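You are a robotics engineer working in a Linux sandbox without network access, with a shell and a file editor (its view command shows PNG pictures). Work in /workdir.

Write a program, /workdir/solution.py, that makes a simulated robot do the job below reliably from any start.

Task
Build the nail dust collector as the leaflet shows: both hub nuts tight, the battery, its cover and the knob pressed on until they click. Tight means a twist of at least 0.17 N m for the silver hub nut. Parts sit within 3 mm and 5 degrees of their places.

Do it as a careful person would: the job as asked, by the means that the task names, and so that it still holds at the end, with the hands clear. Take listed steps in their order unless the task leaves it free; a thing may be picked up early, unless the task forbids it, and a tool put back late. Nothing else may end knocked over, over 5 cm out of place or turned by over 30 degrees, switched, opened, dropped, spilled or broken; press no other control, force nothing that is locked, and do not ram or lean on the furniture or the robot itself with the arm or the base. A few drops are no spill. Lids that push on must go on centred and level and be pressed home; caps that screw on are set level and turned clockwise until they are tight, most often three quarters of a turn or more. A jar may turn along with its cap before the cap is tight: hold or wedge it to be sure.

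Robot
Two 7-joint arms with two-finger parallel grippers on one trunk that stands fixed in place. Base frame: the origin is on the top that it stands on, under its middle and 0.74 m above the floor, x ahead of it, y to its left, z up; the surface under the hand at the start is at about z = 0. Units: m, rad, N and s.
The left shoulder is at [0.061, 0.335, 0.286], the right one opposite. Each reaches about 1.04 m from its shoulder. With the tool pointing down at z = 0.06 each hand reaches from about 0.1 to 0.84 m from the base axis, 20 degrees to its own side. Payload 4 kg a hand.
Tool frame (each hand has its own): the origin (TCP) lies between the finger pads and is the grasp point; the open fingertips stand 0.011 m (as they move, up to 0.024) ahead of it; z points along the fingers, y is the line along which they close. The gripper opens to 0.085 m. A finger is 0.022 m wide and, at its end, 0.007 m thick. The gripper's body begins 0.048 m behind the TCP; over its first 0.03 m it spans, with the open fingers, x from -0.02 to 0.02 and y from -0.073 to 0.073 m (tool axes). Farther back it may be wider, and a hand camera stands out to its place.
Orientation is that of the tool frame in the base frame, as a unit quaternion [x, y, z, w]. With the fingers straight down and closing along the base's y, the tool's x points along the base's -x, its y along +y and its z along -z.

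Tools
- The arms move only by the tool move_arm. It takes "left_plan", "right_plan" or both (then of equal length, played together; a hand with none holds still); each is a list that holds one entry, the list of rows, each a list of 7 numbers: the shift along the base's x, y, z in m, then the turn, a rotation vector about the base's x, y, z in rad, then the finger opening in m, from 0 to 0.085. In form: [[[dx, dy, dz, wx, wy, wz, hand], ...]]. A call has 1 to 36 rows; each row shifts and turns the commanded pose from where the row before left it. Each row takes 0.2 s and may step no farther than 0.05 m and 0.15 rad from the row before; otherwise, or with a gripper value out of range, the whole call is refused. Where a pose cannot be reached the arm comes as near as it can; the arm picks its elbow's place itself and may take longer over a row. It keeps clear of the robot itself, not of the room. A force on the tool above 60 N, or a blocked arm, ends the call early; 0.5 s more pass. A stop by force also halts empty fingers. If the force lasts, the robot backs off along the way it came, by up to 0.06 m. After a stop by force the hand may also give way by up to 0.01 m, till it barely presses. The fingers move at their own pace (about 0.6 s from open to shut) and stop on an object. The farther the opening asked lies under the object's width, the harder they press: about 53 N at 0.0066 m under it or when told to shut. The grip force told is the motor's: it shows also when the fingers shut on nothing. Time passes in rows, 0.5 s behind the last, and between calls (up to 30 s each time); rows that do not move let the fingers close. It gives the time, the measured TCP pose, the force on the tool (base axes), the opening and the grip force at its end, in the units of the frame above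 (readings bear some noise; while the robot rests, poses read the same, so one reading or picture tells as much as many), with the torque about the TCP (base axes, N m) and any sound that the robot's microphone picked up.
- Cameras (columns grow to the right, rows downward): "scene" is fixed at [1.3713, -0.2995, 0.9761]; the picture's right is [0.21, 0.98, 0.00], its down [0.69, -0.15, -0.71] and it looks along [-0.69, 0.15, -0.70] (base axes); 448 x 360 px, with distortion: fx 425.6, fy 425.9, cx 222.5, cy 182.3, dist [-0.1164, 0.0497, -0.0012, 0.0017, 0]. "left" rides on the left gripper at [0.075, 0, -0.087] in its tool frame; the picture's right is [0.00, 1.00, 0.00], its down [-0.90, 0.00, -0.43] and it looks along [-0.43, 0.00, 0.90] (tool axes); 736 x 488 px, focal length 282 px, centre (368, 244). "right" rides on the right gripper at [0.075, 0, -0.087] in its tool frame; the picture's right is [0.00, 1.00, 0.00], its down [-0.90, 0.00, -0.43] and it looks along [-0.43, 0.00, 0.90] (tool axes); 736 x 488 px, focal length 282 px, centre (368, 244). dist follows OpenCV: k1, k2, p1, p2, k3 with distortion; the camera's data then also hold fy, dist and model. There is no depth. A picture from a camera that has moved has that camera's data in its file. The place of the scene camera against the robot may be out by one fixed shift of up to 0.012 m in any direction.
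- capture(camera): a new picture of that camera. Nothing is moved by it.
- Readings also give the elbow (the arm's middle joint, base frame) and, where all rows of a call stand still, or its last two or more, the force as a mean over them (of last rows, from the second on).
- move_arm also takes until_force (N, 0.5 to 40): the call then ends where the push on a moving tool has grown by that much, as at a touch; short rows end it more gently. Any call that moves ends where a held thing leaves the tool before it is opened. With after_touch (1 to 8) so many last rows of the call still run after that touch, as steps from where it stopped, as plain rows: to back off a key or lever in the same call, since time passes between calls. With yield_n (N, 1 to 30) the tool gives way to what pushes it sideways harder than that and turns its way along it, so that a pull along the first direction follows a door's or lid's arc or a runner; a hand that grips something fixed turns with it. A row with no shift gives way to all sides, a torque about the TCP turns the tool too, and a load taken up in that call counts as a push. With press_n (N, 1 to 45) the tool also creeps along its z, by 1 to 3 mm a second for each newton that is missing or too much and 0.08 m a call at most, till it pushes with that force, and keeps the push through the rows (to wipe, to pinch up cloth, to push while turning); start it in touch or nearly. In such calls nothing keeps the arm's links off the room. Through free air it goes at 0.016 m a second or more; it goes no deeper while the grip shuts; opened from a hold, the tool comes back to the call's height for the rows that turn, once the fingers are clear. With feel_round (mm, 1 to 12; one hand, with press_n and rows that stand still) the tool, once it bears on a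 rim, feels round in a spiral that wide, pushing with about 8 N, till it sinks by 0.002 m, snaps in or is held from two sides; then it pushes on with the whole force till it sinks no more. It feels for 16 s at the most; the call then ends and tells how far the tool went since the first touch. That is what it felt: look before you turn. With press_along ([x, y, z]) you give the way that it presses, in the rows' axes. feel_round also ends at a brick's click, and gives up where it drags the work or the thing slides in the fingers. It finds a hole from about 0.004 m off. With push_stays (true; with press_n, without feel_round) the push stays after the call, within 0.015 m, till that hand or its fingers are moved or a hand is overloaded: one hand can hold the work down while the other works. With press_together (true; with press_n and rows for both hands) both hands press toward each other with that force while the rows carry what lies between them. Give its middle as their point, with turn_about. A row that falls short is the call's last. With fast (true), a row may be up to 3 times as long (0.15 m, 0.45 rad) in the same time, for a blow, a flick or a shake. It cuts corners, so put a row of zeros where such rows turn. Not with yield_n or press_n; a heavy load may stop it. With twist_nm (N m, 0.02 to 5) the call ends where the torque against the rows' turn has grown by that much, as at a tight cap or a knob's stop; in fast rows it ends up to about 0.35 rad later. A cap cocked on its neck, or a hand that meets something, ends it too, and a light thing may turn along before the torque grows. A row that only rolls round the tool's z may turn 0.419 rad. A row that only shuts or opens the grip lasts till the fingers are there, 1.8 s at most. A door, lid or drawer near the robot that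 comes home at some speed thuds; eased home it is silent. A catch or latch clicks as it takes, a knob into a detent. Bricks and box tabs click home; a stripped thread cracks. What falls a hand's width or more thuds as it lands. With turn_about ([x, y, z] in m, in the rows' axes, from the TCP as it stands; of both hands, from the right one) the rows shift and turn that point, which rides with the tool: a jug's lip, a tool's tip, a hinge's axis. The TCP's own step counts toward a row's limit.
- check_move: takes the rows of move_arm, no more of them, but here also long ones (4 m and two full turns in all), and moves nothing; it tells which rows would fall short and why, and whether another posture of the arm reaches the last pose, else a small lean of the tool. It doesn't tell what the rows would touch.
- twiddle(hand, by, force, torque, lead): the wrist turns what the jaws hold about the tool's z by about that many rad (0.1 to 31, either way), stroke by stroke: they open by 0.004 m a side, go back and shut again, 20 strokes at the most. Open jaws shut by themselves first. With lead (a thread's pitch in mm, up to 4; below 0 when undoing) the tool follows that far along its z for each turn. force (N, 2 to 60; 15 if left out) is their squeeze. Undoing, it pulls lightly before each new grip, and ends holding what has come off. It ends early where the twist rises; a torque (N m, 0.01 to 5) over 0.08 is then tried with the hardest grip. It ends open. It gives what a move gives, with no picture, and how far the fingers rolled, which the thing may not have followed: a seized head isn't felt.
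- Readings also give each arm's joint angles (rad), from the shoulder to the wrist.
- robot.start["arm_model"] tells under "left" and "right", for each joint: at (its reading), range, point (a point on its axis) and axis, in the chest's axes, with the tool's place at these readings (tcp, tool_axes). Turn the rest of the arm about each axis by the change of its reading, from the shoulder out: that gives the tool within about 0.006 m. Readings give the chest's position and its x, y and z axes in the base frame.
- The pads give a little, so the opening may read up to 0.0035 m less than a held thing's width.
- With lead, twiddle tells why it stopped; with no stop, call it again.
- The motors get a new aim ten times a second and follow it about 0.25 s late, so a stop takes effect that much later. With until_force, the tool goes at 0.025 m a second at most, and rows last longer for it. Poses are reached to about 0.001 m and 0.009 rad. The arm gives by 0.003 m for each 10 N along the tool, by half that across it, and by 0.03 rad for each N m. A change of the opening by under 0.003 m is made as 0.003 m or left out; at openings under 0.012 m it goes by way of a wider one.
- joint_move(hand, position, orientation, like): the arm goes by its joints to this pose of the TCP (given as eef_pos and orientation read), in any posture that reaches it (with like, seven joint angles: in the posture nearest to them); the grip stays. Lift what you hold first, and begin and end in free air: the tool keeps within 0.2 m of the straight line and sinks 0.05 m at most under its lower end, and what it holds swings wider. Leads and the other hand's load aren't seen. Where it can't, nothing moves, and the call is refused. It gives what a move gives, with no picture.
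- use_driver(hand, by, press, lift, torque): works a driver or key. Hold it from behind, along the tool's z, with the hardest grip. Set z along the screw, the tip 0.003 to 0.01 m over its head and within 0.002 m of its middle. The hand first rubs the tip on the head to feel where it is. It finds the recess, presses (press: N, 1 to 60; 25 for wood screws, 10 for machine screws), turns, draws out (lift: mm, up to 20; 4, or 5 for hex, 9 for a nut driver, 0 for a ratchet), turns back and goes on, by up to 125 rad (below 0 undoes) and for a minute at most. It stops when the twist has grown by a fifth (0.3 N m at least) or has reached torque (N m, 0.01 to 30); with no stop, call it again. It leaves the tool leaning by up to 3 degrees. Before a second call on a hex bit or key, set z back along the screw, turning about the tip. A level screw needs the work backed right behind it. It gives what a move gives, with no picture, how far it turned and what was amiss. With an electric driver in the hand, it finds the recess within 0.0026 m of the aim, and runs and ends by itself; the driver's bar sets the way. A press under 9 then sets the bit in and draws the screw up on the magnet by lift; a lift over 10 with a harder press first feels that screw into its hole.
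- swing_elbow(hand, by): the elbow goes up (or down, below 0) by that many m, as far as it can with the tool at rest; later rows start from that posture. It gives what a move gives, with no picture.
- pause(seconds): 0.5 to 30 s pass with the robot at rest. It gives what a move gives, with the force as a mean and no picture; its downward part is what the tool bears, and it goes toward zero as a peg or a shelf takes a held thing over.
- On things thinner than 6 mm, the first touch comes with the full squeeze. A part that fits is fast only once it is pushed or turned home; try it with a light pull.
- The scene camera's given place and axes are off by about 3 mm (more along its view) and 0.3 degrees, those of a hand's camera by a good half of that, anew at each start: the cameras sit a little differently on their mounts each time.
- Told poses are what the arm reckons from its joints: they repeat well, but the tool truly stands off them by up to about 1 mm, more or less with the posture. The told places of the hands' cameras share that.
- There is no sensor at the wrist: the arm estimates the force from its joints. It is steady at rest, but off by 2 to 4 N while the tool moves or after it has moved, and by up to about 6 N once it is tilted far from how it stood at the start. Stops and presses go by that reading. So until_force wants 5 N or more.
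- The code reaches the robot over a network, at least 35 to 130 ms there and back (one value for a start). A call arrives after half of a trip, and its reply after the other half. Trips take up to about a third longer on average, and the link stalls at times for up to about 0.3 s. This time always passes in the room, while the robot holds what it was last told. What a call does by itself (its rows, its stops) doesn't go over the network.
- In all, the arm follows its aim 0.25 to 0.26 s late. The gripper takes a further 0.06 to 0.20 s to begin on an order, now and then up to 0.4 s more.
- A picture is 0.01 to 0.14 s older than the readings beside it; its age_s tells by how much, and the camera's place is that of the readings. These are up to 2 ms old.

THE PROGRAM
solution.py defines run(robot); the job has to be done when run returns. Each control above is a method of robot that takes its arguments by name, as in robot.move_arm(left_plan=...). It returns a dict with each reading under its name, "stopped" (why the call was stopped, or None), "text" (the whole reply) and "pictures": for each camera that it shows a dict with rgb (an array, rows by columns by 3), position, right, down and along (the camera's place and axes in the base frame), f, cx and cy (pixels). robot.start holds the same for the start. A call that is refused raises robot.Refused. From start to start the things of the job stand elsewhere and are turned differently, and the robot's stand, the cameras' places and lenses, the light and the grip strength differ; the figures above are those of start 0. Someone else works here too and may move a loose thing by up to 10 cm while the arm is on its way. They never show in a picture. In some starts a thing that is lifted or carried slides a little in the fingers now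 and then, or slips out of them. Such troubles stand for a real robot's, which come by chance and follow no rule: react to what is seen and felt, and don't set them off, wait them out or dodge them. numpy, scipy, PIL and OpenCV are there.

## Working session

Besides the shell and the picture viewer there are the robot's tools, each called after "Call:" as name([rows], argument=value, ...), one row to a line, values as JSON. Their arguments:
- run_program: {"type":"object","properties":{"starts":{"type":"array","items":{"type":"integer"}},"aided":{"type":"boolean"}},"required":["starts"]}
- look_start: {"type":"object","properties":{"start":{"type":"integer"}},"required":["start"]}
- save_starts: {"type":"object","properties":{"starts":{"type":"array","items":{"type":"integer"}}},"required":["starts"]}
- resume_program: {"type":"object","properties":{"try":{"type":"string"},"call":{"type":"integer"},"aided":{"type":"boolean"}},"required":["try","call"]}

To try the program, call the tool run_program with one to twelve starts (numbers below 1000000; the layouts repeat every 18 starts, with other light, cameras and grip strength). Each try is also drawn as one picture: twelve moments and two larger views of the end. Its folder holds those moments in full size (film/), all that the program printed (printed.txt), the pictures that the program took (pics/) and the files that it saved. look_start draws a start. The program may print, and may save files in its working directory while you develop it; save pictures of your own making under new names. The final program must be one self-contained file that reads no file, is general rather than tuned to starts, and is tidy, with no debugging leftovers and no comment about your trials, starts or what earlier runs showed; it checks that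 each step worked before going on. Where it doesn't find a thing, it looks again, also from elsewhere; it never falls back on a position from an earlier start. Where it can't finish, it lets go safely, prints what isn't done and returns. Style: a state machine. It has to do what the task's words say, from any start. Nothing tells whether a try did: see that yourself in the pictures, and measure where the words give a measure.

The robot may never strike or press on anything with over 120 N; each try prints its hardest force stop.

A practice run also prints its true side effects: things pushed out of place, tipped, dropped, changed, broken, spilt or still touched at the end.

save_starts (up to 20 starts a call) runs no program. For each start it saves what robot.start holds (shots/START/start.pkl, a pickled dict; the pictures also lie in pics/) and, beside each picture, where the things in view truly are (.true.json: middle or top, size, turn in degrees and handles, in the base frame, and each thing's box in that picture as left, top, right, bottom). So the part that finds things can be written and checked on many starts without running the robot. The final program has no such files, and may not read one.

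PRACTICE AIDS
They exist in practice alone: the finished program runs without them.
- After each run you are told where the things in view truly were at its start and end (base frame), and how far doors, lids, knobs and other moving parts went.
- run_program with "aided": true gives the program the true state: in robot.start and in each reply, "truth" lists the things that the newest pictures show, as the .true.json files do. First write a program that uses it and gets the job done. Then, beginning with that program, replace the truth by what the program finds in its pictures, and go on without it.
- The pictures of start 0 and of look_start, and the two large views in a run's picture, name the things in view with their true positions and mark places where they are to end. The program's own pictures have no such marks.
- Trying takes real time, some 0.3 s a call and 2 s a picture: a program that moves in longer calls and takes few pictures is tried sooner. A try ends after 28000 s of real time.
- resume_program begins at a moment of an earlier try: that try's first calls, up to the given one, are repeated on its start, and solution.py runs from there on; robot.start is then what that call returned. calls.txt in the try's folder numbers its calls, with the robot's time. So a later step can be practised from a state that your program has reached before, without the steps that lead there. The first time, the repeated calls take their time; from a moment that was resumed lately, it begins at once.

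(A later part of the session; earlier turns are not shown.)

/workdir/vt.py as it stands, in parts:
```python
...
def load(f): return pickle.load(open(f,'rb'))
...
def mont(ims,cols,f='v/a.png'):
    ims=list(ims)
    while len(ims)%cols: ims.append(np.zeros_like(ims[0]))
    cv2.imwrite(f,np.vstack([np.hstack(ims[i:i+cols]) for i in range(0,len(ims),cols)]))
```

```bash
cd /workdir; cat src/vision.py src/search.py
```

```text
# ---------------------------------------------------------------- pictures

def fingertip_lead(opening):
    """How far the fingertips stand ahead of the TCP; they swing on an arc."""
    return np.sqrt(0.0574 ** 2 - (opening / 2 - 0.006) ** 2) - 0.0334


def gripper_blocks(opening):
    tip, half = fingertip_lead(opening), opening / 2
    blocks = [(0, 0, 0.07, 0.08, 0.01, -0.12, -0.044)]
    for side in (-1, 1):
        blocks.append((0, side * (half + 0.0035), 0.022, 0.007, 0, tip - 0.04, tip - 0.001))
        blocks.append((0, side * (half + 0.012), 0.018, 0.012, 0, tip - 0.05, tip - 0.007))
        blocks.append((0, side * (half + 0.024), 0.038, 0.048, 0, -0.08, tip - 0.037))
    return blocks


class View:
    """A hand camera's picture with the pose of the tool that took it."""

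    def __init__(self, picture, tool, mount, opening):
        self.image = np.asarray(picture["rgb"], np.float32)
        self.focal = float(picture["f"])
        self.centre = np.array([picture["cx"], picture["cy"]], float) - 0.5
        self.tool, self.mount, self.opening = tool, mount, opening

    @property
    def camera(self):
        return self.tool @ self.mount

    def project(self, points):
        local = apply(inverse(self.camera), points)
        return self.focal * local[:, :2] / np.maximum(local[:, 2:], 1e-3) + self.centre, local

    def sample(self, pixels):
        pixels = np.asarray(pixels, np.float32)
        return cv2.remap(self.image, pixels[..., 0], pixels[..., 1], cv2.INTER_CUBIC,
                         borderMode=cv2.BORDER_REPLICATE)

    def sees(self, points, others=()):
        """Which points are in the frame and screened neither by the gripper nor by other things."""
        pixels, local = self.project(points)
        size = np.array(self.image.shape[1::-1])
        seen = (local[:, 2] > 0.02) & (pixels > 4).all(1) & (pixels < size - 5).all(1)
        eye = self.camera[:3, 3]
        for blocks, pose in [(gripper_blocks(self.opening), self.tool)] + [(s.blocks, p) for s, p in others]:
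            into = inverse(pose)
            seen[seen] = ~hidden(apply(into, points[seen]), apply(into, eye), blocks, 1.5 * MM)
        return seen


class EdgeSearch:
    """The picture's edges that lie across the outline of a shape at a supposed pose."""

    def __init__(self, view, shape, pose, others, reach):
        self.view = view
        eye = apply(inverse(pose), view.camera[:3, 3])
        keep = ~hidden(shape.points, eye, shape.blocks, -0.2 * MM)
        keep[keep] = view.sees(apply(pose, shape.points[keep]), others)
        self.index = np.flatnonzero(keep)
        self.points, self.weights = shape.points[keep], shape.weights[keep]
        if len(self.points) == 0:
            return
        self.pixels, _ = view.project(apply(pose, self.points))
        along = view.project(apply(pose, self.points + 0.1 * MM * shape.tangents[keep]))[0] - self.pixels
        along /= np.linalg.norm(along, axis=1, keepdims=True) + 1e-12
        self.normals = along[:, ::-1] * (1, -1)
        offsets = np.arange(-np.ceil(reach) - 1, np.ceil(reach) + 1.25, 0.5)
        across = self.pixels[:, None] + offsets[None, :, None] * self.normals[:, None]
        profile = np.mean([view.sample(across + k * along[:, None]) for k in (-1.4, -0.7, 0, 0.7, 1.4)], 0)
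        slope = np.sqrt(((profile[:, 2:] - profile[:, :-2]) ** 2).mean(2))
        before, here, after = slope[:, :-2], slope[:, 1:-1], slope[:, 2:]
        strongest = cv2.dilate(slope, np.ones((1, 11), np.uint8))[:, 1:-1]
        peak = (here > before) & (here >= after)
        self.offsets = offsets[2:-2] + 0.25 * peak * (after - before) / np.maximum(2 * here - before - after, 1e-6)
        self.strengths = peak * here ** 2 / (here ** 2 + 6.0 ** 2) * (here / (strongest + 1e-6)) ** 2

    def match(self, pose, spread):
        """Per outline point: the miss in pixels, its weight, and its change with a shift in camera axes."""
        pixels, local = self.view.project(apply(pose, self.points))
        misses = self.offsets - ((pixels - self.pixels) * self.normals).sum(1)[:, None]
        claims = self.strengths * np.exp(-0.5 * (misses / spread) ** 2)
        total = claims.sum(1)
        miss = (claims * misses).sum(1) / (total + 1e-9)
        slope = np.c_[self.normals, -(self.normals * local[:, :2]).sum(1) / local[:, 2]]
        return miss, self.weights * total / (total + 0.2), slope * self.view.focal / local[:, 2:], local

    def support(self, pose):
        """The share of the visible outline that lies on an edge."""
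        pixels, _ = self.view.project(apply(pose, self.points))
        misses = self.offsets - ((pixels - self.pixels) * self.normals).sum(1)[:, None]
        return (np.sqrt(self.strengths) * np.exp(-0.5 * (misses / 0.8) ** 2)).max(1) @ self.weights


RESTING = np.array([50 * MM, 50 * MM, 0.01 * MM, 0.01 * DEG, 0.01 * DEG, 30 * DEG])


def fit(views, shape, pose, slack=RESTING, others=(), reach=6.0, mount_slack=None):
    """Move a shape until its outlines lie on the edges of the views; gives the pose and its support.

    slack tells how far the pose may stray along and about the shape's axes. With mount_slack, the
    camera's place on the gripper is fitted along with it and written into the views.
    """
    first_pose, first_mount = pose, views[0].mount
    stiffness = np.r_[slack, np.full(6, 1e-7) if mount_slack is None else mount_slack] ** -2.0
    pivot = frame(shape.height * UP)
    spreads = np.geomspace(reach / 2, 0.5, 3 + int(reach // 2))
    for spread in spreads:
        searches = [EdgeSearch(view, shape, pose, others, 2.5 * spread + 1) for view in views]
        searches = [search for search in searches if len(search.points) >= 8]
        if not searches:
            return pose, 0.0
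        for _ in range(5):
            strayed = [inverse(first_pose @ pivot) @ pose @ pivot, inverse(first_mount) @ views[0].mount]
            strayed = np.concatenate([np.r_[s[:3, 3], rotvec_of(s[:3, :3])] for s in strayed])
            normal, pull = np.diag(stiffness), -stiffness * strayed
            for search in searches:
                miss, weight, slope, local = search.match(pose, spread)
                own = slope @ (search.view.camera[:3, :3].T @ pose[:3, :3])
                rows = np.c_[own, np.cross(search.points - pivot[:3, 3], own), -slope, -np.cross(local, slope)]
                weight = weight / (1.0 + spread ** 2)
                normal += rows.T @ (rows * weight[:, None])
                pull += rows.T @ (weight * miss)
            step = np.linalg.solve(normal, pull)
            pose = pose @ pivot @ frame(step[:3], turn(step[3:6])) @ inverse(pivot)
            if mount_slack is not None:
                mount = views[0].mount @ frame(step[6:9], turn(step[9:]))
                for view in views:
                    view.mount = mount
    return pose, sum(s.support(pose) for s in searches) / sum(s.weights.sum() for s in searches)


# ---------------------------------------------------------------- finding things

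# Bounds on log(red / green), log(blue / green) and brightness.
COLOURS = {
    "white": ((-0.14, 0.16), (-0.18, 0.10), (105, 256)),
    "silver": ((-0.14, 0.16), (-0.18, 0.12), (70, 256)),
    "black": ((-0.15, 0.16), (-0.14, 0.14), (10, 150)),
    "teal": ((-9.0, -0.17), (-0.20, 0.20), (25, 240)),
    "orange": ((0.08, 9.0), (-9.0, -0.28), (50, 256)),
    "pink": ((0.04, 0.65), (-0.28, 0.04), (50, 256)),
    "blue": ((-9.0, -0.09), (0.09, 9.0), (40, 256)),
    "maroon": ((0.25, 9.0), (-0.05, 0.5), (20, 190)),
}


def has_colour(rgb, name):
    rgb = np.maximum(rgb, 1.0)
    values = (np.log(rgb[..., 0] / rgb[..., 1]), np.log(rgb[..., 2] / rgb[..., 1]), rgb.mean(-1))
    return np.all([(low < value) & (value < high) for value, (low, high) in zip(values, COLOURS[name])], 0)


def colour_share(view, shape, pose, others=()):
    """How much of the face shows the part's colour, and how much of it is in sight at all."""
    points = apply(pose, shape.face)
    seen = view.sees(points, others)
    if not seen.any():
        return 0.0, 0.0
    return has_colour(view.sample(view.project(points[seen])[0][None]), shape.colour).mean(), seen.mean()


def rate(view, shape, pose, support, others=()):
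    """From 0 to 1: how surely a fitted pose is the part."""
    share, in_sight = colour_share(view, shape, pose, others)
    return support * min(1.0, 0.2 + share / 0.7) * min(1.0, in_sight / 0.6)


def clear_of_gripper(view):
    mask = np.ones(view.image.shape[:2], np.float32)
    for cx, cy, width, depth, _, bottom, top in gripper_blocks(view.opening):
        corners = [(cx + a * width / 2, cy + b * depth / 2, z) for a in (-1, 1) for b in (-1, 1) for z in (bottom, top)]
        pixels = np.clip(view.project(apply(view.tool, corners))[0], -5000, 5000)
        cv2.fillConvexPoly(mask, cv2.convexHull(pixels.astype(np.int32)), 0)
    return cv2.erode(mask, np.ones((7, 7), np.uint8))


def stamp(points, values, size):
    image = np.zeros((size, size), np.float32)
    cells = np.rint(points + size // 2).astype(int)
    np.add.at(image, (cells[:, 1], cells[:, 0]), values / len(points))
    return image


def candidates(view, shape, floor, around, span, count):
    """Rough upright poses on a floor, by matching outline and colour in a top view made of the picture."""
    height = floor + shape.height
    footprint = (view.camera[2, 3] - height) / view.focal
    step = max(shape.radius / 26, min(footprint, shape.radius / 9))
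    ticks = np.arange(-span - shape.radius, span + shape.radius, step)
    xs, ys = np.meshgrid(around[0] + ticks, around[1] + ticks)
    pixels, local = view.project(np.c_[xs.ravel(), ys.ravel(), np.full(xs.size, height)])
    pixels[local[:, 2] < 0.02] = -1
    u, v = (np.clip(pixels[:, k], -9, 9999).reshape(xs.shape).astype(np.float32) for k in (0, 1))
    top = cv2.remap(cv2.GaussianBlur(view.image, (0, 0), max(0.3 * step / footprint, 0.3)), u, v, cv2.INTER_LINEAR)
    valid = cv2.erode(cv2.remap(clear_of_gripper(view), u, v, cv2.INTER_NEAREST), np.ones((3, 3), np.uint8))

    gx, gy = (cv2.Sobel(top, -1, *order, scale=1 / 8) for order in ((1, 0), (0, 1)))
    scale = valid / ((gx * gx + gy * gy).mean(2) + 7.0 ** 2)
    cos2, sin2 = (cv2.GaussianBlur(m.mean(2) * scale, (0, 0), 0.7) for m in (gy * gy - gx * gx, -2 * gx * gy))
    coloured = has_colour(top, shape.colour) * valid

    flat = np.abs(shape.points[:, 2] - shape.height) < 2.5 * MM
    face = shape.face[np.abs(shape.face[:, 2] - shape.height) < 8 * MM]
    size = 2 * int(shape.radius / step) + 5
    best, best_yaw = np.zeros(xs.shape, np.float32), np.zeros(xs.shape)
    for yaw in np.arange(0, max(shape.period, 1e-3), 1.6 * step / shape.radius):
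        spin = turn(yaw * UP)[:2, :2].T / step
        outline = shape.points[flat, :2] @ spin
        doubled = 2 * (np.arctan2(shape.tangents[flat, 1], shape.tangents[flat, 0]) + yaw)
        edge = sum(cv2.filter2D(image, -1, stamp(outline, values, size), borderType=cv2.BORDER_CONSTANT)
                   for image, values in ((cos2, np.cos(doubled)), (sin2, np.sin(doubled))))
        colour = cv2.filter2D(coloured, -1, stamp(face[:, :2] @ spin, 1.0, size), borderType=cv2.BORDER_CONSTANT)
        score = edge * (0.2 + colour)
        best_yaw[score > best] = yaw
        best = np.maximum(best, score)

    poses = []
    for _ in range(count):
        row, column = np.unravel_index(best.argmax(), best.shape)
        if best[row, column] < 0.1:
            break
        poses.append(level(xs[row, column], ys[row, column], floor, best_yaw[row, column]))
        cv2.circle(best, (int(column), int(row)), size // 6, 0, -1)
    return poses


def detect(view, shape, floor, around, span, others=(), count=5):
    """Rated poses of a shape in a view, the best first."""
    found = []
    for pose in candidates(view, shape, floor, around, span, count):
        turns = np.arange(4) * np.pi / 2 if shape is BASE else [0]
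        for yaw in turns:
            fitted, support = fit([view], shape, pose @ level(0, 0, 0, yaw), others=others, reach=5)
            found.append((rate(view, shape, fitted, support, others), fitted))
    return sorted(found, key=lambda entry: -entry[0])
```

```bash
cd /workdir; cat dv.py xlib.py x4.py vt.py
```

```text
import pickle,glob,json
from vt import mont,gam
exec(open('src/geom.py').read()); exec(open('src/kit.py').read()); exec(open('src/vision.py').read()); exec(open('src/search.py').read())
np.set_printoptions(precision=2,suppress=True,linewidth=160)
_a=np.radians(25.48)
MOUNT0=frame([0.075,0,-0.0875],np.array([[0,1,0],[-np.cos(_a),0,-np.sin(_a)],[-np.sin(_a),0,np.cos(_a)]]).T)
def oldview(f,off=(-1.35e-3,-.3e-3,.25e-3),mount=MOUNT0):
    d=pickle.load(open(f,'rb')); p=d['pic']
    Rc=Rotation.from_matrix(np.array([p['right'],p['down'],p['along']]).T).as_matrix()
    return View(p,frame(p['position']-off,Rc)@inverse(MOUNT0),mount,d['last']['right_gripper_width'])
def overlay(view,items,size=660,half=None,g=0.75,centre=None):
    pts=[]
    for shape,pose,*o in items:
        s=EdgeSearch(view,shape,pose,o[0] if o else (),3)
        if len(s.points): pts.append(s.pixels)
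    allp=np.vstack(pts) if pts else np.array([[0,0],[736,488.]])
    ref=pts[0] if pts else allp
    lo,hi=ref.min(0),ref.max(0); c=(lo+hi)/2; r=(hi-lo).max()/2+12
    if half: r=half
    if centre is not None: c=np.array(centre,float)
    k=size/2/r; M=np.array([[k,0,size/2-k*c[0]],[0,k,size/2-k*c[1]]])
    im=gam(cv2.warpAffine(np.clip(view.image[:,:,::-1],0,255).astype(np.uint8),M,(size,size),flags=cv2.INTER_CUBIC),g)
    for p in allp@M[:,:2].T+M[:,2]: cv2.circle(im,(int(round(p[0]*16)),int(round(p[1]*16))),17,(0,0,255),-1,cv2.LINE_AA,4)
    return im
def orthov(view,pose,z,half,size=660,g=0.75,grid=5):
    res=2*half/size; a=(np.arange(size)-size/2+.5)*res; U,V=np.meshgrid(a,-a)
    uv=view.project(apply(pose,np.c_[U.ravel(),V.ravel(),np.full(size*size,z)]))[0].reshape(size,size,2)
    im=gam(np.clip(view.sample(uv)[:,:,::-1],0,255).astype(np.uint8),g)
    for m in np.arange(-200,200,grid):
        x=int(round(size/2+m*MM/res-.5))
        if 0<=x<size:
            L=10 if m%(2*grid)==0 else 5
            cv2.line(im,(x,0),(x,L),(0,0,255)); cv2.line(im,(0,x),(L,x),(0,0,255))
            if L==10: cv2.putText(im,str(m),(x-8,22),0,.33,(0,0,255)); cv2.putText(im,str(-m),(12,x+3),0,.33,(0,0,255))
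    return im
def newview(f,mount=MOUNT0,h='right'):
    d=pickle.load(open(f,'rb')); l=d['last']
    return View(d['pic'],frame(l[h+'_eef_pos'],Rotation.from_quat(l[h+'_orientation']).as_matrix()),mount,l[h+'_gripper_width'])
class S_: pass
def mk(outl,blocks,h,sp=2):
    s=S_(); P=[rounded_outline(*np.array(o[:6],float)*MM,sp*MM) for o in outl]
    s.points=np.vstack([p[0] for p in P]); s.tangents=np.vstack([p[1] for p in P]); s.weights=np.ones(len(s.points))
    s.ids=np.concatenate([np.full(len(p[0]),i) for i,p in enumerate(P)])
    s.blocks=np.array(blocks,float).reshape(-1,7)*MM; s.height=h*MM; s.outl=outl; return s
def refine(views,poses,shape,free,spread=0.6):
    """per outline: solve cx,cy,w,d,z"""
    out=[]
    S=[EdgeSearch(v,shape,p,(),3) for v,p in zip(views,poses)]
    for j,o in enumerate(shape.outl):
        A=[];b=[];W=[]
        for s,p in zip(S,poses):
            if not len(s.points): continue
            miss,w,slope,local=s.match(p,spread); m=shape.ids[s.index]==j
            own=(slope@(s.view.camera[:3,:3].T@p[:3,:3]))[m]*MM; q=s.points[m]/MM-(o[0],o[1],0)
            if o[2]==o[3]==2*o[4]:
                A.append(np.c_[own[:,:2],(own[:,:2]*q[:,:2]).sum(1)/o[2],0*q[:,0],own[:,2]])
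            else: A.append(np.c_[own[:,:2],own[:,0]*np.sign(q[:,0])/2,own[:,1]*np.sign(q[:,1])/2,own[:,2]])
            b.append(miss[m]);W.append(w[m])
        A=np.vstack(A);b=np.concatenate(b);W=np.concatenate(W)
        f=np.array([c in free[j] for c in 'xywdz']); A=A*f
        d=np.linalg.solve(A.T@(A*W[:,None])+np.eye(5),A.T@(W*b))
        n=list(o); circ=o[2]==o[3]==2*o[4]
        n[0]+=d[0];n[1]+=d[1];n[2]+=d[2];n[3]+=d[3];n[5]+=d[4]
        if circ: n[3]=n[2];n[4]=n[2]/2
        out.append((tuple(n),W.mean() if len(W) else 0,len(W)))
    return out
NAMES={'dust collector base':BASE,'fan motor':MOTOR,'fan impeller':IMPELLER,'silver hub nut':NUT,'orange battery pack':BATTERY,'speed knob':KNOB,'battery cover':COVER,'fan shroud':SHROUD,'pleated dust filter':FILTER,'steel grille':GRILLE,'wrist rest':REST}
def startview(s,h):
    d=pickle.load(open(f'shots/{s}/start.pkl','rb'))
    return View(d['pictures'][h],frame(d[h+'_eef_pos'],Rotation.from_quat(d[h+'_orientation']).as_matrix()),MOUNT0,0.085)
def truth(s):
    T={}
    for c in ('scene','left','right'):
        for t in json.load(open(f'shots/{s}/pics/000_{c}.true.json'))['things']:
            if t['name'] in NAMES: T[t['name'],tuple(t['centre'])]=(NAMES[t['name']],level(*t['centre'][:2],.008,t['yaw']*DEG))
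    return list(T.values())
import numpy as np, cv2, pickle, json
from scipy.spatial.transform import Rotation as Rot
def Rz(a): return Rot.from_euler('z',a).as_matrix()
DOWN=np.diag([-1.,1,-1])
CAM=np.array([0.075,0,-0.087]); 
class X:
    def __init__(s,robot):
        s.r=robot; s.last=dict(robot.start); s.open={'left':0.085,'right':0.085}; s.n=0
    def upd(s,r):
        s.last.update(r); return r
    def pose(s,h):
        return np.array(s.last[h+'_eef_pos']),Rot.from_quat(s.last[h+'_orientation']).as_matrix()
    def rows(s,h,p,R,op=None,step=0.04,ang=0.14):
        p0,R0=s.pose(h)
        if R is None: R=R0
        if op is None: op=s.open[h]
        d=np.array(p)-p0; w=Rot.from_matrix(R@R0.T).as_rotvec()
        n=int(max(1,np.ceil(np.linalg.norm(d)/step),np.ceil(np.linalg.norm(w)/ang)))
        return [[*map(float,d/n),*map(float,w/n),float(op)] for _ in range(n)]
    def go(s,h,p,R=None,op=None,step=0.04,ang=0.14,**kw):
        rows=s.rows(h,p,R,op,step,ang)
        if op is not None: s.open[h]=op
        for i in range(0,len(rows),36):
            r=s.upd(s.r.move_arm(**{h+'_plan':[rows[i:i+36]]},**kw))
            if r['stopped']: print('STOP',r['stopped']); break
        p1,R1=s.pose(h)
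        print(h,'go',np.round(p,4),'err mm',np.round((p1-p)*1000,1),'ang',None if R is None else np.round(Rot.from_matrix(R1@R.T).as_rotvec(),3),'F',r[h+'_force'],'w',r[h+'_gripper_width'],'q',r[h+'_joint angles'],'t',r['time_s'])
        return r
    def snap(s,h,name):
        r=s.upd(s.r.capture(camera=h))
        pic=r['pictures'][h]
        pickle.dump({'pic':pic,'truth':r.get('truth'),'last':{k:v for k,v in s.last.items() if k not in('pictures','truth')}},open(name+'.pkl','wb'))
        cv2.imwrite(name+'.png',pic['rgb'][:,:,::-1])
        return pic
    def camgo(s,h,cam,R,**kw):
        return s.go(h,np.array(cam)-R@CAM,R,**kw)
class Kin:
    def __init__(s,start,h):
        m=start['arm_model'][h]; A=np.array(start['chest axes']).T; o=np.array(start['chest position'])
        s.at=np.array(m['at']); s.rng=np.array(m['range'])
        s.pt=np.array(m['point'])@A.T+o; s.ax=np.array(m['axis'])@A.T; s.ax/=np.linalg.norm(s.ax,axis=1)[:,None]
        s.tcp=A@np.array(m['tcp'])+o; s.R0=A@np.array(m['tool_axes']).T
    def fk(s,q):
        R=np.eye(3); t=np.zeros(3); P=[];Z=[]
        Rs=Rot.from_rotvec(s.ax*(q-s.at)[:,None]).as_matrix()
        for i in range(7):
            P.append(R@s.pt[i]+t); Z.append(R@s.ax[i])
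            t=t+R@(s.pt[i]-Rs[i]@s.pt[i]); R=R@Rs[i]
        return R@s.tcp+t,R@s.R0,np.array(P),np.array(Z)
    def ik(s,p,R,q0):
        q=np.array(q0,float)
        for it in range(100):
            p1,R1,P,Z=s.fk(q)
            e=np.r_[p-p1,0.3*Rot.from_matrix(R@R1.T).as_rotvec()]
            J=np.r_[np.cross(Z,p1-P).T,0.3*Z.T]
            J[:,2]=0
            dq=J.T@np.linalg.solve(J@J.T+1e-4*np.eye(6),e)
            q+=dq*min(1,0.3/max(1e-9,abs(dq).max()))
            q[:6]=np.clip(q[:6],s.rng[:6,0],s.rng[:6,1])
            if abs(dq).max()<1e-4: break
        q[6]=(q[6]+np.pi)%(2*np.pi)-np.pi
        return q,np.linalg.norm(e)
def wrap(a): return (a+np.pi)%(2*np.pi)-np.pi
SH={'left':np.array([0.06,0.33]),'right':np.array([0.06,-0.33])}
SG={'left':-1,'right':1}
def split(R):
    z=R[:,2]; ax=np.cross([0,0,-1.],z); s=np.linalg.norm(ax)
    tv=ax/s*np.arctan2(s,-z[2]) if s>1e-9 else np.zeros(3)
    M=Rot.from_rotvec(-tv).as_matrix()@R@DOWN
    return np.arctan2(M[1,0],M[0,0]),tv
def join(yaw,tv=(0,0,0)): return Rot.from_rotvec(tv).as_matrix()@Rz(yaw)@DOWN
def azim(h,p,R):
    w=(np.array(p)-0.31*R[:,2])[:2]-SH[h]; return np.arctan2(w[1],w[0])
def _rows(s,h,p,R,op=None,step=0.045,ang=0.14):
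    p0,R0=s.pose(h)
    if R is None: R=R0
    if op is None: op=s.open[h]
    y0,t0=split(R0); y1,t1=split(R)
    dy=wrap(y1-y0); q7=s.last[h+'_joint angles'][6]+SG[h]*(dy-(azim(h,p,R)-azim(h,p0,R0)))
    if abs(q7)>np.pi: dy-=SG[h]*2*np.pi*np.sign(q7)
    d=np.array(p)-p0
    n=int(max(1,np.ceil(np.linalg.norm(d)/step),np.ceil(np.hypot(dy,np.linalg.norm(t1-t0))/ang)))
    out=[];Rp=R0
    for i in range(1,n+1):
        Ri=join(y0+dy*i/n,t0+(t1-t0)*i/n)
        out.append([*map(float,d/n),*map(float,Rot.from_matrix(Ri@Rp.T).as_rotvec()),float(op)]); Rp=Ri
    return out
X.rows=_rows
def posture(s,h,p,yaw):
    k=Kin(s.r.start,h); R=join(yaw)
    q,e=k.ik(np.array(p),R,[0,.6,0,1.3,0,1.2,0])
    r=s.upd(s.r.joint_move(hand=h,position=list(map(float,p)),orientation=list(map(float,Rot.from_matrix(R).as_quat())),like=list(map(float,q))))
    print('posture',h,np.round(q,2),r[h+'_joint angles'],r['time_s'],r['stopped'])
X.posture=posture
def run(robot):
    np.set_printoptions(precision=2,suppress=True,linewidth=150)
    x=X(robot)
    T=robot.start['truth']
    def get(n,i=0): return [t for t in T if t['name']==n][i]
    x.go('left',[0.3,0.45,0.36],join(0.9))
    h='right'
    x.posture(h,[0.45,-0.15,0.36],-1.2)
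    b=get('dust collector base'); by=np.radians(b['yaw']); bc=np.array(b['centre'])
    def shot(name,c,z,yaw,back,side=0):
        R=join(yaw)
        p,_=x.pose(h); x.go(h,[p[0],p[1],max(p[2],0.13)])
        cam=np.array([c[0],c[1],z])+R[:,0]*back+R[:,1]*side
        p=cam-R@CAM
        x.go(h,[p[0],p[1],max(0.13,p[2])],R)
        x.go(h,p,R); x.upd(robot.pause(seconds=0.7))
        x.snap(h,name)
    k=0
    for j,yaw in enumerate((by+np.pi,by+np.pi/2,by,by-np.pi/2)):
        for z,back,side in ((0.27,0.03,0),(0.19,0.08,0.03),(0.19,0.03,-0.04),(0.19,-0.03,0.02)):
            shot(f'base_{k}',bc,z,yaw,back,side); k+=1
        for n,t,z in [('motor',get('fan motor'),0.18),('imp',get('fan impeller'),0.15),('filt',get('pleated dust filter'),0.16),('knob',get('speed knob'),0.15),('cover',get('battery cover'),0.15),('nut',get('silver hub nut',1),0.16),('bat',get('orange battery pack'),0.16),('grille',get('steel grille'),0.21),('rest',get('wrist rest'),0.22),('shroud',get('fan shroud'),0.22)]:
            shot(f'{n}_{j}',np.array(t['centre']),z,yaw,0.07)
    x.go(h,[bc[0],bc[1],0.13],join(by+np.pi),0)
    for n,c,z in (('base',bc,0.03),('board',np.array(get('fan motor')['centre'])*.5+np.array(get('battery cover')['centre'])*.5,0.008)):
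        x.go(h,[c[0],c[1],0.13]); x.go(h,[c[0],c[1],z+0.032])
        for i in range(12):
            x.upd(robot.move_arm(right_plan=[[[0,0,-0.001,0,0,0,0]]+[[0]*7]*2]))
            print('touch',n,x.last[h+'_eef_pos'],x.last[h+'_force'],x.last['stopped'])
        x.go(h,[c[0],c[1],0.13])
import numpy as np, cv2, pickle
def proj(pic,P):
    d=np.atleast_2d(P)-pic['position']; z=d@pic['along']
    return np.c_[pic['cx']+pic['f']*(d@pic['right'])/z,pic['cy']+pic['f']*(d@pic['down'])/z]
def load(f): return pickle.load(open(f,'rb'))
def crop(pic,P,half,size=440):
    uv=proj(pic,P)[0]; r=half*pic['f']/np.linalg.norm(np.array(P)-pic['position'])
    s=size/(2*r); M=np.array([[s,0,size/2-s*uv[0]],[0,s,size/2-s*uv[1]]])
    return cv2.warpAffine(pic['rgb'][:,:,::-1],M,(size,size),flags=cv2.INTER_CUBIC)
def ortho(pic,c,yaw,z,half,res):
    n=int(2*half/res); g=(np.arange(n)-n/2+.5)*res; U,V=np.meshgrid(g,-g)
    P=np.c_[c[0]+np.cos(yaw)*U.ravel()-np.sin(yaw)*V.ravel(),c[1]+np.sin(yaw)*U.ravel()+np.cos(yaw)*V.ravel(),np.full(n*n,z)]
    uv=proj(pic,P).astype(np.float32).reshape(n,n,2)
    return cv2.remap(pic['rgb'][:,:,::-1],uv[...,0],uv[...,1],cv2.INTER_CUBIC)
def gam(im,g=0.6): return (255*(im/255.)**g).astype(np.uint8)
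def mont(ims,cols,f='v/a.png'):
    ims=list(ims)
    while len(ims)%cols: ims.append(np.zeros_like(ims[0]))
    cv2.imwrite(f,np.vstack([np.hstack(ims[i:i+cols]) for i in range(0,len(ims),cols)]))
```

View /workdir/start0/pics/000_scene.png

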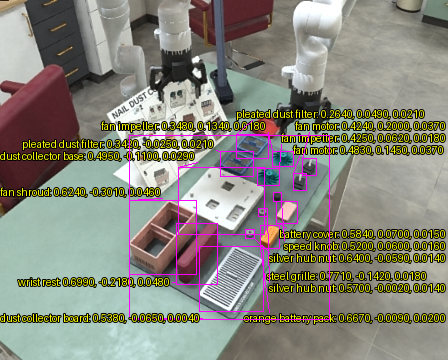

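```bash
cd /workdir; cat shots/0/pics/000_scene.true.json | head -c 5000; echo; ls runs/007_start9 | head -80
```

```text
{"time_s": 0.0, "things": [{"name": "dust collector base", "centre": [0.495, -0.11, 0.029], "size": [0.2, 0.196, 0.042], "yaw": 137.0, "tilt": 0, "foot_top_z": [0.008, 0.05], "box": [178, 167, 264, 234]}, {"name": "fan motor", "centre": [0.483, 0.145, 0.037], "size": [0.032, 0.032, 0.057], "yaw": 143.0, "tilt": 0, "foot_top_z": [0.008, 0.065], "box": [293, 173, 306, 190]}, {"name": "fan impeller", "centre": [0.425, 0.062, 0.018], "size": [0.072, 0.068, 0.02], "yaw": 137.0, "tilt": 0, "foot_top_z": [0.008, 0.028], "box": [257, 168, 279, 185]}, {"name": "pleated dust filter", "centre": [0.342, -0.025, 0.021], "size": [0.083, 0.083, 0.025], "yaw": 137.0, "tilt": 0, "foot_top_z": [0.008, 0.033], "box": [220, 151, 253, 176]}, {"name": "fan motor", "centre": [0.424, 0.2, 0.037], "size": [0.032, 0.032, 0.057], "yaw": 128.0, "tilt": 0, "foot_top_z": [0.008, 0.065], "box": [302, 158, 316, 175]}, {"name": "fan impeller", "centre": [0.348, 0.134, 0.018], "size": [0.072, 0.068, 0.02], "yaw": 157.0, "tilt": 0, "foot_top_z": [0.008, 0.028], "box": [272, 151, 293, 166]}, {"name": "pleated dust filter", "centre": [0.264, 0.049, 0.021], "size": [0.083, 0.083, 0.025], "yaw": 137.0, "tilt": 0, "foot_top_z": [0.008, 0.033], "box": [236, 134, 268, 158]}, {"name": "fan shroud", "centre": [0.624, -0.301, 0.046], "size": [0.182, 0.093, 0.075], "yaw": 137.0, "tilt": 0, "foot_top_z": [0.008, 0.083], "box": [129, 200, 196, 274]}, {"name": "steel grille", "centre": [0.771, -0.142, 0.018], "size": [0.182, 0.093, 0.02], "yaw": 137.0, "tilt": 0, "foot_top_z": [0.008, 0.028], "box": [199, 246, 263, 311]}, {"name": "wrist rest", "centre": [0.699, -0.218, 0.048], "size": [0.16, 0.034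, 0.08], "yaw": 137.0, "tilt": 0, "foot_top_z": [0.008, 0.088], "box": [176, 223, 217, 284]}, {"name": "silver hub nut", "centre": [0.64, -0.059, 0.014], "size": [0.025, 0.024, 0.012], "yaw": 137.0, "tilt": 0, "foot_top_z": [0.008, 0.02], "box": [245, 229, 254, 238]}, {"name": "silver hub nut", "centre": [0.57, -0.002, 0.014], "size": [0.025, 0.024, 0.012], "yaw": 119.0, "tilt": 0, "foot_top_z": [0.008, 0.02], "box": [258, 208, 267, 216]}, {"name": "orange battery pack", "centre": [0.667, -0.009, 0.02], "size": [0.064, 0.03, 0.024], "yaw": 137.0, "tilt": 0, "foot_top_z": [0.008, 0.032], "box": [260, 225, 279, 248]}, {"name": "battery cover", "centre": [0.584, 0.07, 0.015], "size": [0.072, 0.038, 0.014], "yaw": 137.0, "tilt": 0, "foot_top_z": [0.008, 0.022], "box": [276, 201, 297, 223]}, {"name": "speed knob", "centre": [0.52, 0.06, 0.016], "size": [0.024, 0.023, 0.016], "yaw": -57.0, "tilt": 0, "foot_top_z": [0.008, 0.024], "box": [273, 192, 281, 201]}, {"name": "dust collector board", "centre": [0.538, -0.065, 0.004], "size": [0.65, 0.34, 0.008], "yaw": 137.0, "tilt": 0, "foot_top_z": [0.0, 0.008], "box": [129, 135, 329, 319]}]}
base_0.pkl
base_0.png
base_1.pkl
base_1.png
base_10.pkl
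base_10.png
base_11.pkl
base_11.png
base_12.pkl
base_12.png
base_13.pkl
base_13.png
base_14.pkl
base_14.png
base_15.pkl
base_15.png
base_2.pkl
base_2.png
base_3.pkl
base_3.png
base_4.pkl
base_4.png
base_5.pkl
base_5.png
base_6.pkl
base_6.png
base_7.pkl
base_7.png
base_8.pkl
base_8.png
base_9.pkl
base_9.png
bat_0.pkl
bat_0.png
bat_1.pkl
bat_1.png
bat_2.pkl
bat_2.png
bat_3.pkl
bat_3.png
calls.txt
cover_0.pkl
cover_0.png
cover_1.pkl
cover_1.png
cover_2.pkl
cover_2.png
cover_3.pkl
cover_3.png
film
film.png
filt_0.pkl
filt_0.png
filt_1.pkl
filt_1.png
filt_2.pkl
filt_2.png
filt_3.pkl
filt_3.png
grille_0.pkl
grille_0.png
grille_1.pkl
grille_1.png
grille_2.pkl
grille_2.png
grille_3.pkl
grille_3.png
imp_0.pkl
imp_0.png
imp_1.pkl
imp_1.png
imp_2.pkl
imp_2.png
imp_3.pkl
imp_3.png
knob_0.pkl
knob_0.png
knob_1.pkl
knob_1.png
knob_2.pkl
```

```bash
cd /workdir; python -c "
from vt import *
ims=[cv2.imread(f'runs/007_start9/{n}.png') for n in ('base_0','motor_0','nut_1','shroud_0')]
mont(ims,2)
"; ls v | head -50
```

```text
a.png
b.png
cal9.pkl
leaf_00.png
leaf_01.png
leaf_02.png
leaf_03.png
leaf_10.png
leaf_11.png
leaf_12.png
leaf_13.png
leaf_20.png
leaf_21.png
leaf_22.png
leaf_23.png
leaf_all.png
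scene0.png
scene1.png
```

View /workdir/v/a.png

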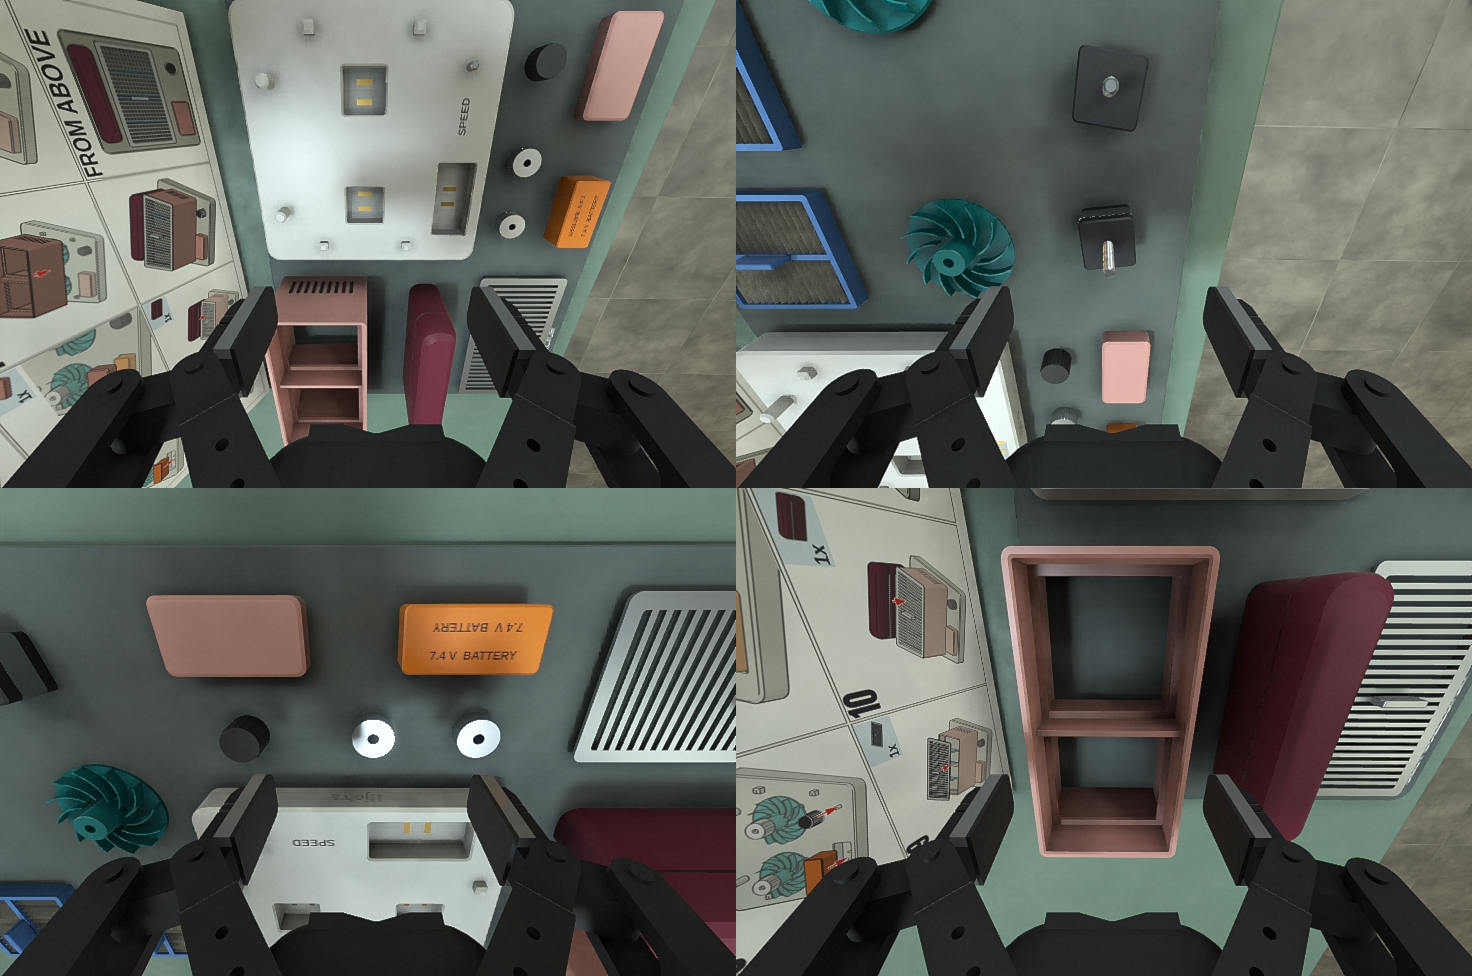

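```bash
cd /workdir; python -c "
import pickle,numpy as np
np.set_printoptions(precision=6,suppress=True,linewidth=150)
for s in (0,3,9):
    d=pickle.load(open(f'shots/{s}/start.pkl','rb'))
    if s==0: print(d.keys()); p=d['pictures']['right']; print({k:v for k,v in p.items() if k!='rgb'})
    print(d['chest position'],d['chest axes'])
    for h in ('left','right'): print(np.array(d['arm_model'][h]['point'])[:2].tolist(),np.array(d['arm_model'][h]['axis'])[:2].tolist())
d=pickle.load(open('runs/007_start9/base_3.pkl','rb')); print(d['last']); print({k:v for k,v in d['pic'].items() if k!='rgb'})
"; head -20 runs/007_start9/calls.txt
```

```text
dict_keys(['stopped', 'text', 'time_s', 'left_eef_pos', 'left_orientation', 'left_force', 'left_ft_torque', 'left_gripper_width', 'left_gripper_force', 'left_joint angles', 'left_elbow', 'right_eef_pos', 'right_orientation', 'right_force', 'right_ft_torque', 'right_gripper_width', 'right_gripper_force', 'right_joint angles', 'right_elbow', 'chest position', 'chest axes', 'pictures', 'arm_model'])
{'position': array([ 0.3373, -0.2053,  0.4391]), 'right': array([-0.0002,  1.    ,  0.0008]), 'down': array([ 0.9016, -0.0001,  0.4327]), 'along': array([ 0.4327,  0.0008, -0.9016]), 'f': 281.8, 'cx': 368.0, 'cy': 244.0, 'age_s': 0.079}
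[-0.0001, 0.0, 0.2859] [[1.0, 0.0002, 0.0], [-0.0002, 1.0, 0.0], [0.0, 0.0, 1.0]]
[[0.06, 0.33, -0.1283], [0.061, 0.3353, 0.0]] [[0.0, 0.0, -1.0], [0.1826, 0.9832, 0.0]]
[[0.06, -0.33, -0.1283], [0.0587, -0.3352, 0.0]] [[0.0, 0.0, 1.0], [0.2481, 0.9687, 0.0]]
[-0.0, 0.0, 0.2858] [[1.0, -0.0002, 0.0], [0.0002, 1.0, 0.0], [0.0, 0.0, 1.0]]
[[0.06, 0.33, -0.1283], [0.0561, 0.3337, 0.0]] [[0.0, 0.0, -1.0], [-0.7175, 0.6966, 0.0]]
[[0.06, -0.33, -0.1283], [0.0624, -0.3348, 0.0]] [[0.0, 0.0, 1.0], [-0.4388, 0.8986, 0.0]]
[-0.0, 0.0001, 0.2857] [[1.0, 0.0, 0.0], [0.0, 1.0, 0.0], [0.0, 0.0, 1.0]]
[[0.06, 0.33, -0.1283], [0.0598, 0.3354, 0.0]] [[0.0, 0.0, -1.0], [-0.04, 0.9992, 0.0]]
[[0.06, -0.33, -0.1283], [0.0587, -0.3352, 0.0]] [[0.0, 0.0, 1.0], [0.2328, 0.9725, 0.0]]
{'stopped': None, 'text': 'taken', 'time_s': 23.4, 'left_eef_pos': [0.3011, 0.4488, 0.3592], 'left_orientation': [-0.435, 0.9, 0.002, 0.001], 'left_force': [-0.3, -0.4, -0.2], 'left_ft_torque': [0.09, 0.1, -0.06], 'left_gripper_width': 0.0852, 'left_gripper_force': 0.1, 'left_joint angles': [-0.653, -0.103, -0.168, 1.785, -0.014, 1.456, 2.73], 'left_elbow': [0.022, 0.3079, 0.7039], 'right_eef_pos': [0.472, -0.1338, 0.1028], 'right_orientation': [0.375, 0.927, 0.0, -0.001], 'right_force': [1.3, -0.7, -0.1], 'right_ft_torque': [0.11, 0.4, 0.3], 'right_gripper_width': 0.0852, 'right_gripper_force': 0.0, 'right_joint angles': [0.363, 0.597, -0.113, 1.763, 0.087, 0.787, 1.854], 'right_elbow': [0.2828, -0.2511, 0.6342], 'chest position': [-0.0, 0.0001, 0.2857], 'chest axes': [[1.0, 0.0, 0.0], [0.0, 1.0, 0.0], [0.0, 0.0, 1.0]], 'arm_model': {'left': {'at': [-0.03997, 0.32917, -0.67981, 1.49173, 0.20787, 1.39417, 2.49285], 'range': [[-3.05433, 3.05433], [-2.19911, 2.19911], [-3.05433, 3.05433], [0.03491, 2.53073], [-3.05433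, 3.05433], [-2.04204, 2.04204], [-3.05433, 3.05433]], 'point': [[0.06, 0.33, -0.1283], [0.0598, 0.3354, 0.0], [0.1275, 0.3445, 0.1991], [0.1918, 0.3421, 0.3995], [0.3516, 0.2128, 0.3642], [0.4345, 0.1495, 0.3455], [0.4343, 0.1494, 0.1781]], 'axis': [[0.0, 0.0, -1.0], [-0.04, 0.9992, 0.0], [0.323, 0.0129, 0.9463], [0.5633, 0.8008, -0.2032], [0.7836, -0.5958, -0.1758], [0.6053, 0.796, -0.0001], [-0.0002, 0.0, -1.0]], 'slides': [False, False, False, False, False, False, False], 'tcp': [0.4343, 0.1494, 0.036], 'tool_axes': [[-1.0, 0.0014, 0.0002], [0.0014, 1.0, 0.0], [-0.0002, 0.0, -1.0]]}, 'right': {'at': [-0.23492, 0.17802, -0.65153, 1.62612, 0.10996, 1.3741, 2.71085], 'range': [[-3.05433, 3.05433], [-2.19911, 2.19911], [-3.05433, 3.05433], [0.03491, 2.53073], [-3.05433, 3.05433], [-2.04204, 2.04204], [-3.05433, 3.05433]], 'point': [[0.06, -0.33, -0.1283], [0.0587, -0.3352, 0.0], [0.0935, -0.3501, 0.2071], [0.1272, -0.353, 0.4148], [0.3105, -0.2619, 0.3749], [0.4048, -0.2184, 0.3542], [0.4048, -0.2182, 0.1867]], 'axis': [[0.0, 0.0, 1.0], [0.2328, 0.9725, 0.0], [-0.1723, 0.0412, -0.9842], [-0.3953, 0.9123, 0.1074], [-0.8914, -0.4092, 0.1951], [-0.4172, 0.9088, -0.0002], [-0.0004, 0.0, 1.0]], 'slides': [False, False, False, False, False, False, False], 'tcp': [0.4049, -0.2182, 0.0447], 'tool_axes': [[-1.0, 0.0004, -0.0004], [0.0004, 1.0, 0.0], [0.0004, 0.0, -1.0]]}}, "left joints allow a turn about the tool's z of": [0.349, -5.934], 'left_mean force': [-0.3, -0.39, -0.19], 'right_mean force': [1.24, -0.69, -0.1], "right joints allow a turn about the tool's z of": [5.934, -2.094], 'taken': ''}
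{'position': array([ 0.4171, -0.0813,  0.191 ]), 'right': array([ 0.6946,  0.7195, -0.0012]), 'down': array([ 0.6504, -0.6273,  0.4284]), 'along': array([ 0.3074, -0.2983, -0.9036]), 'f': 281.8, 'cx': 368.0, 'cy': 244.0, 'age_s': 0.116}
1 3.1 s move_arm
2 7.3 s joint_move
3 8.0 s move_arm
4 9.6 s move_arm
5 10.3 s move_arm
6 11.6 s pause
7 11.7 s capture
8 12.4 s move_arm
9 13.4 s move_arm
10 14.2 s move_arm
11 15.4 s pause
12 15.5 s capture
13 16.2 s move_arm
14 17.4 s move_arm
15 18.1 s move_arm
16 19.4 s pause
17 19.4 s capture
18 20.2 s move_arm
19 21.4 s move_arm
20 22.1 s move_arm
```

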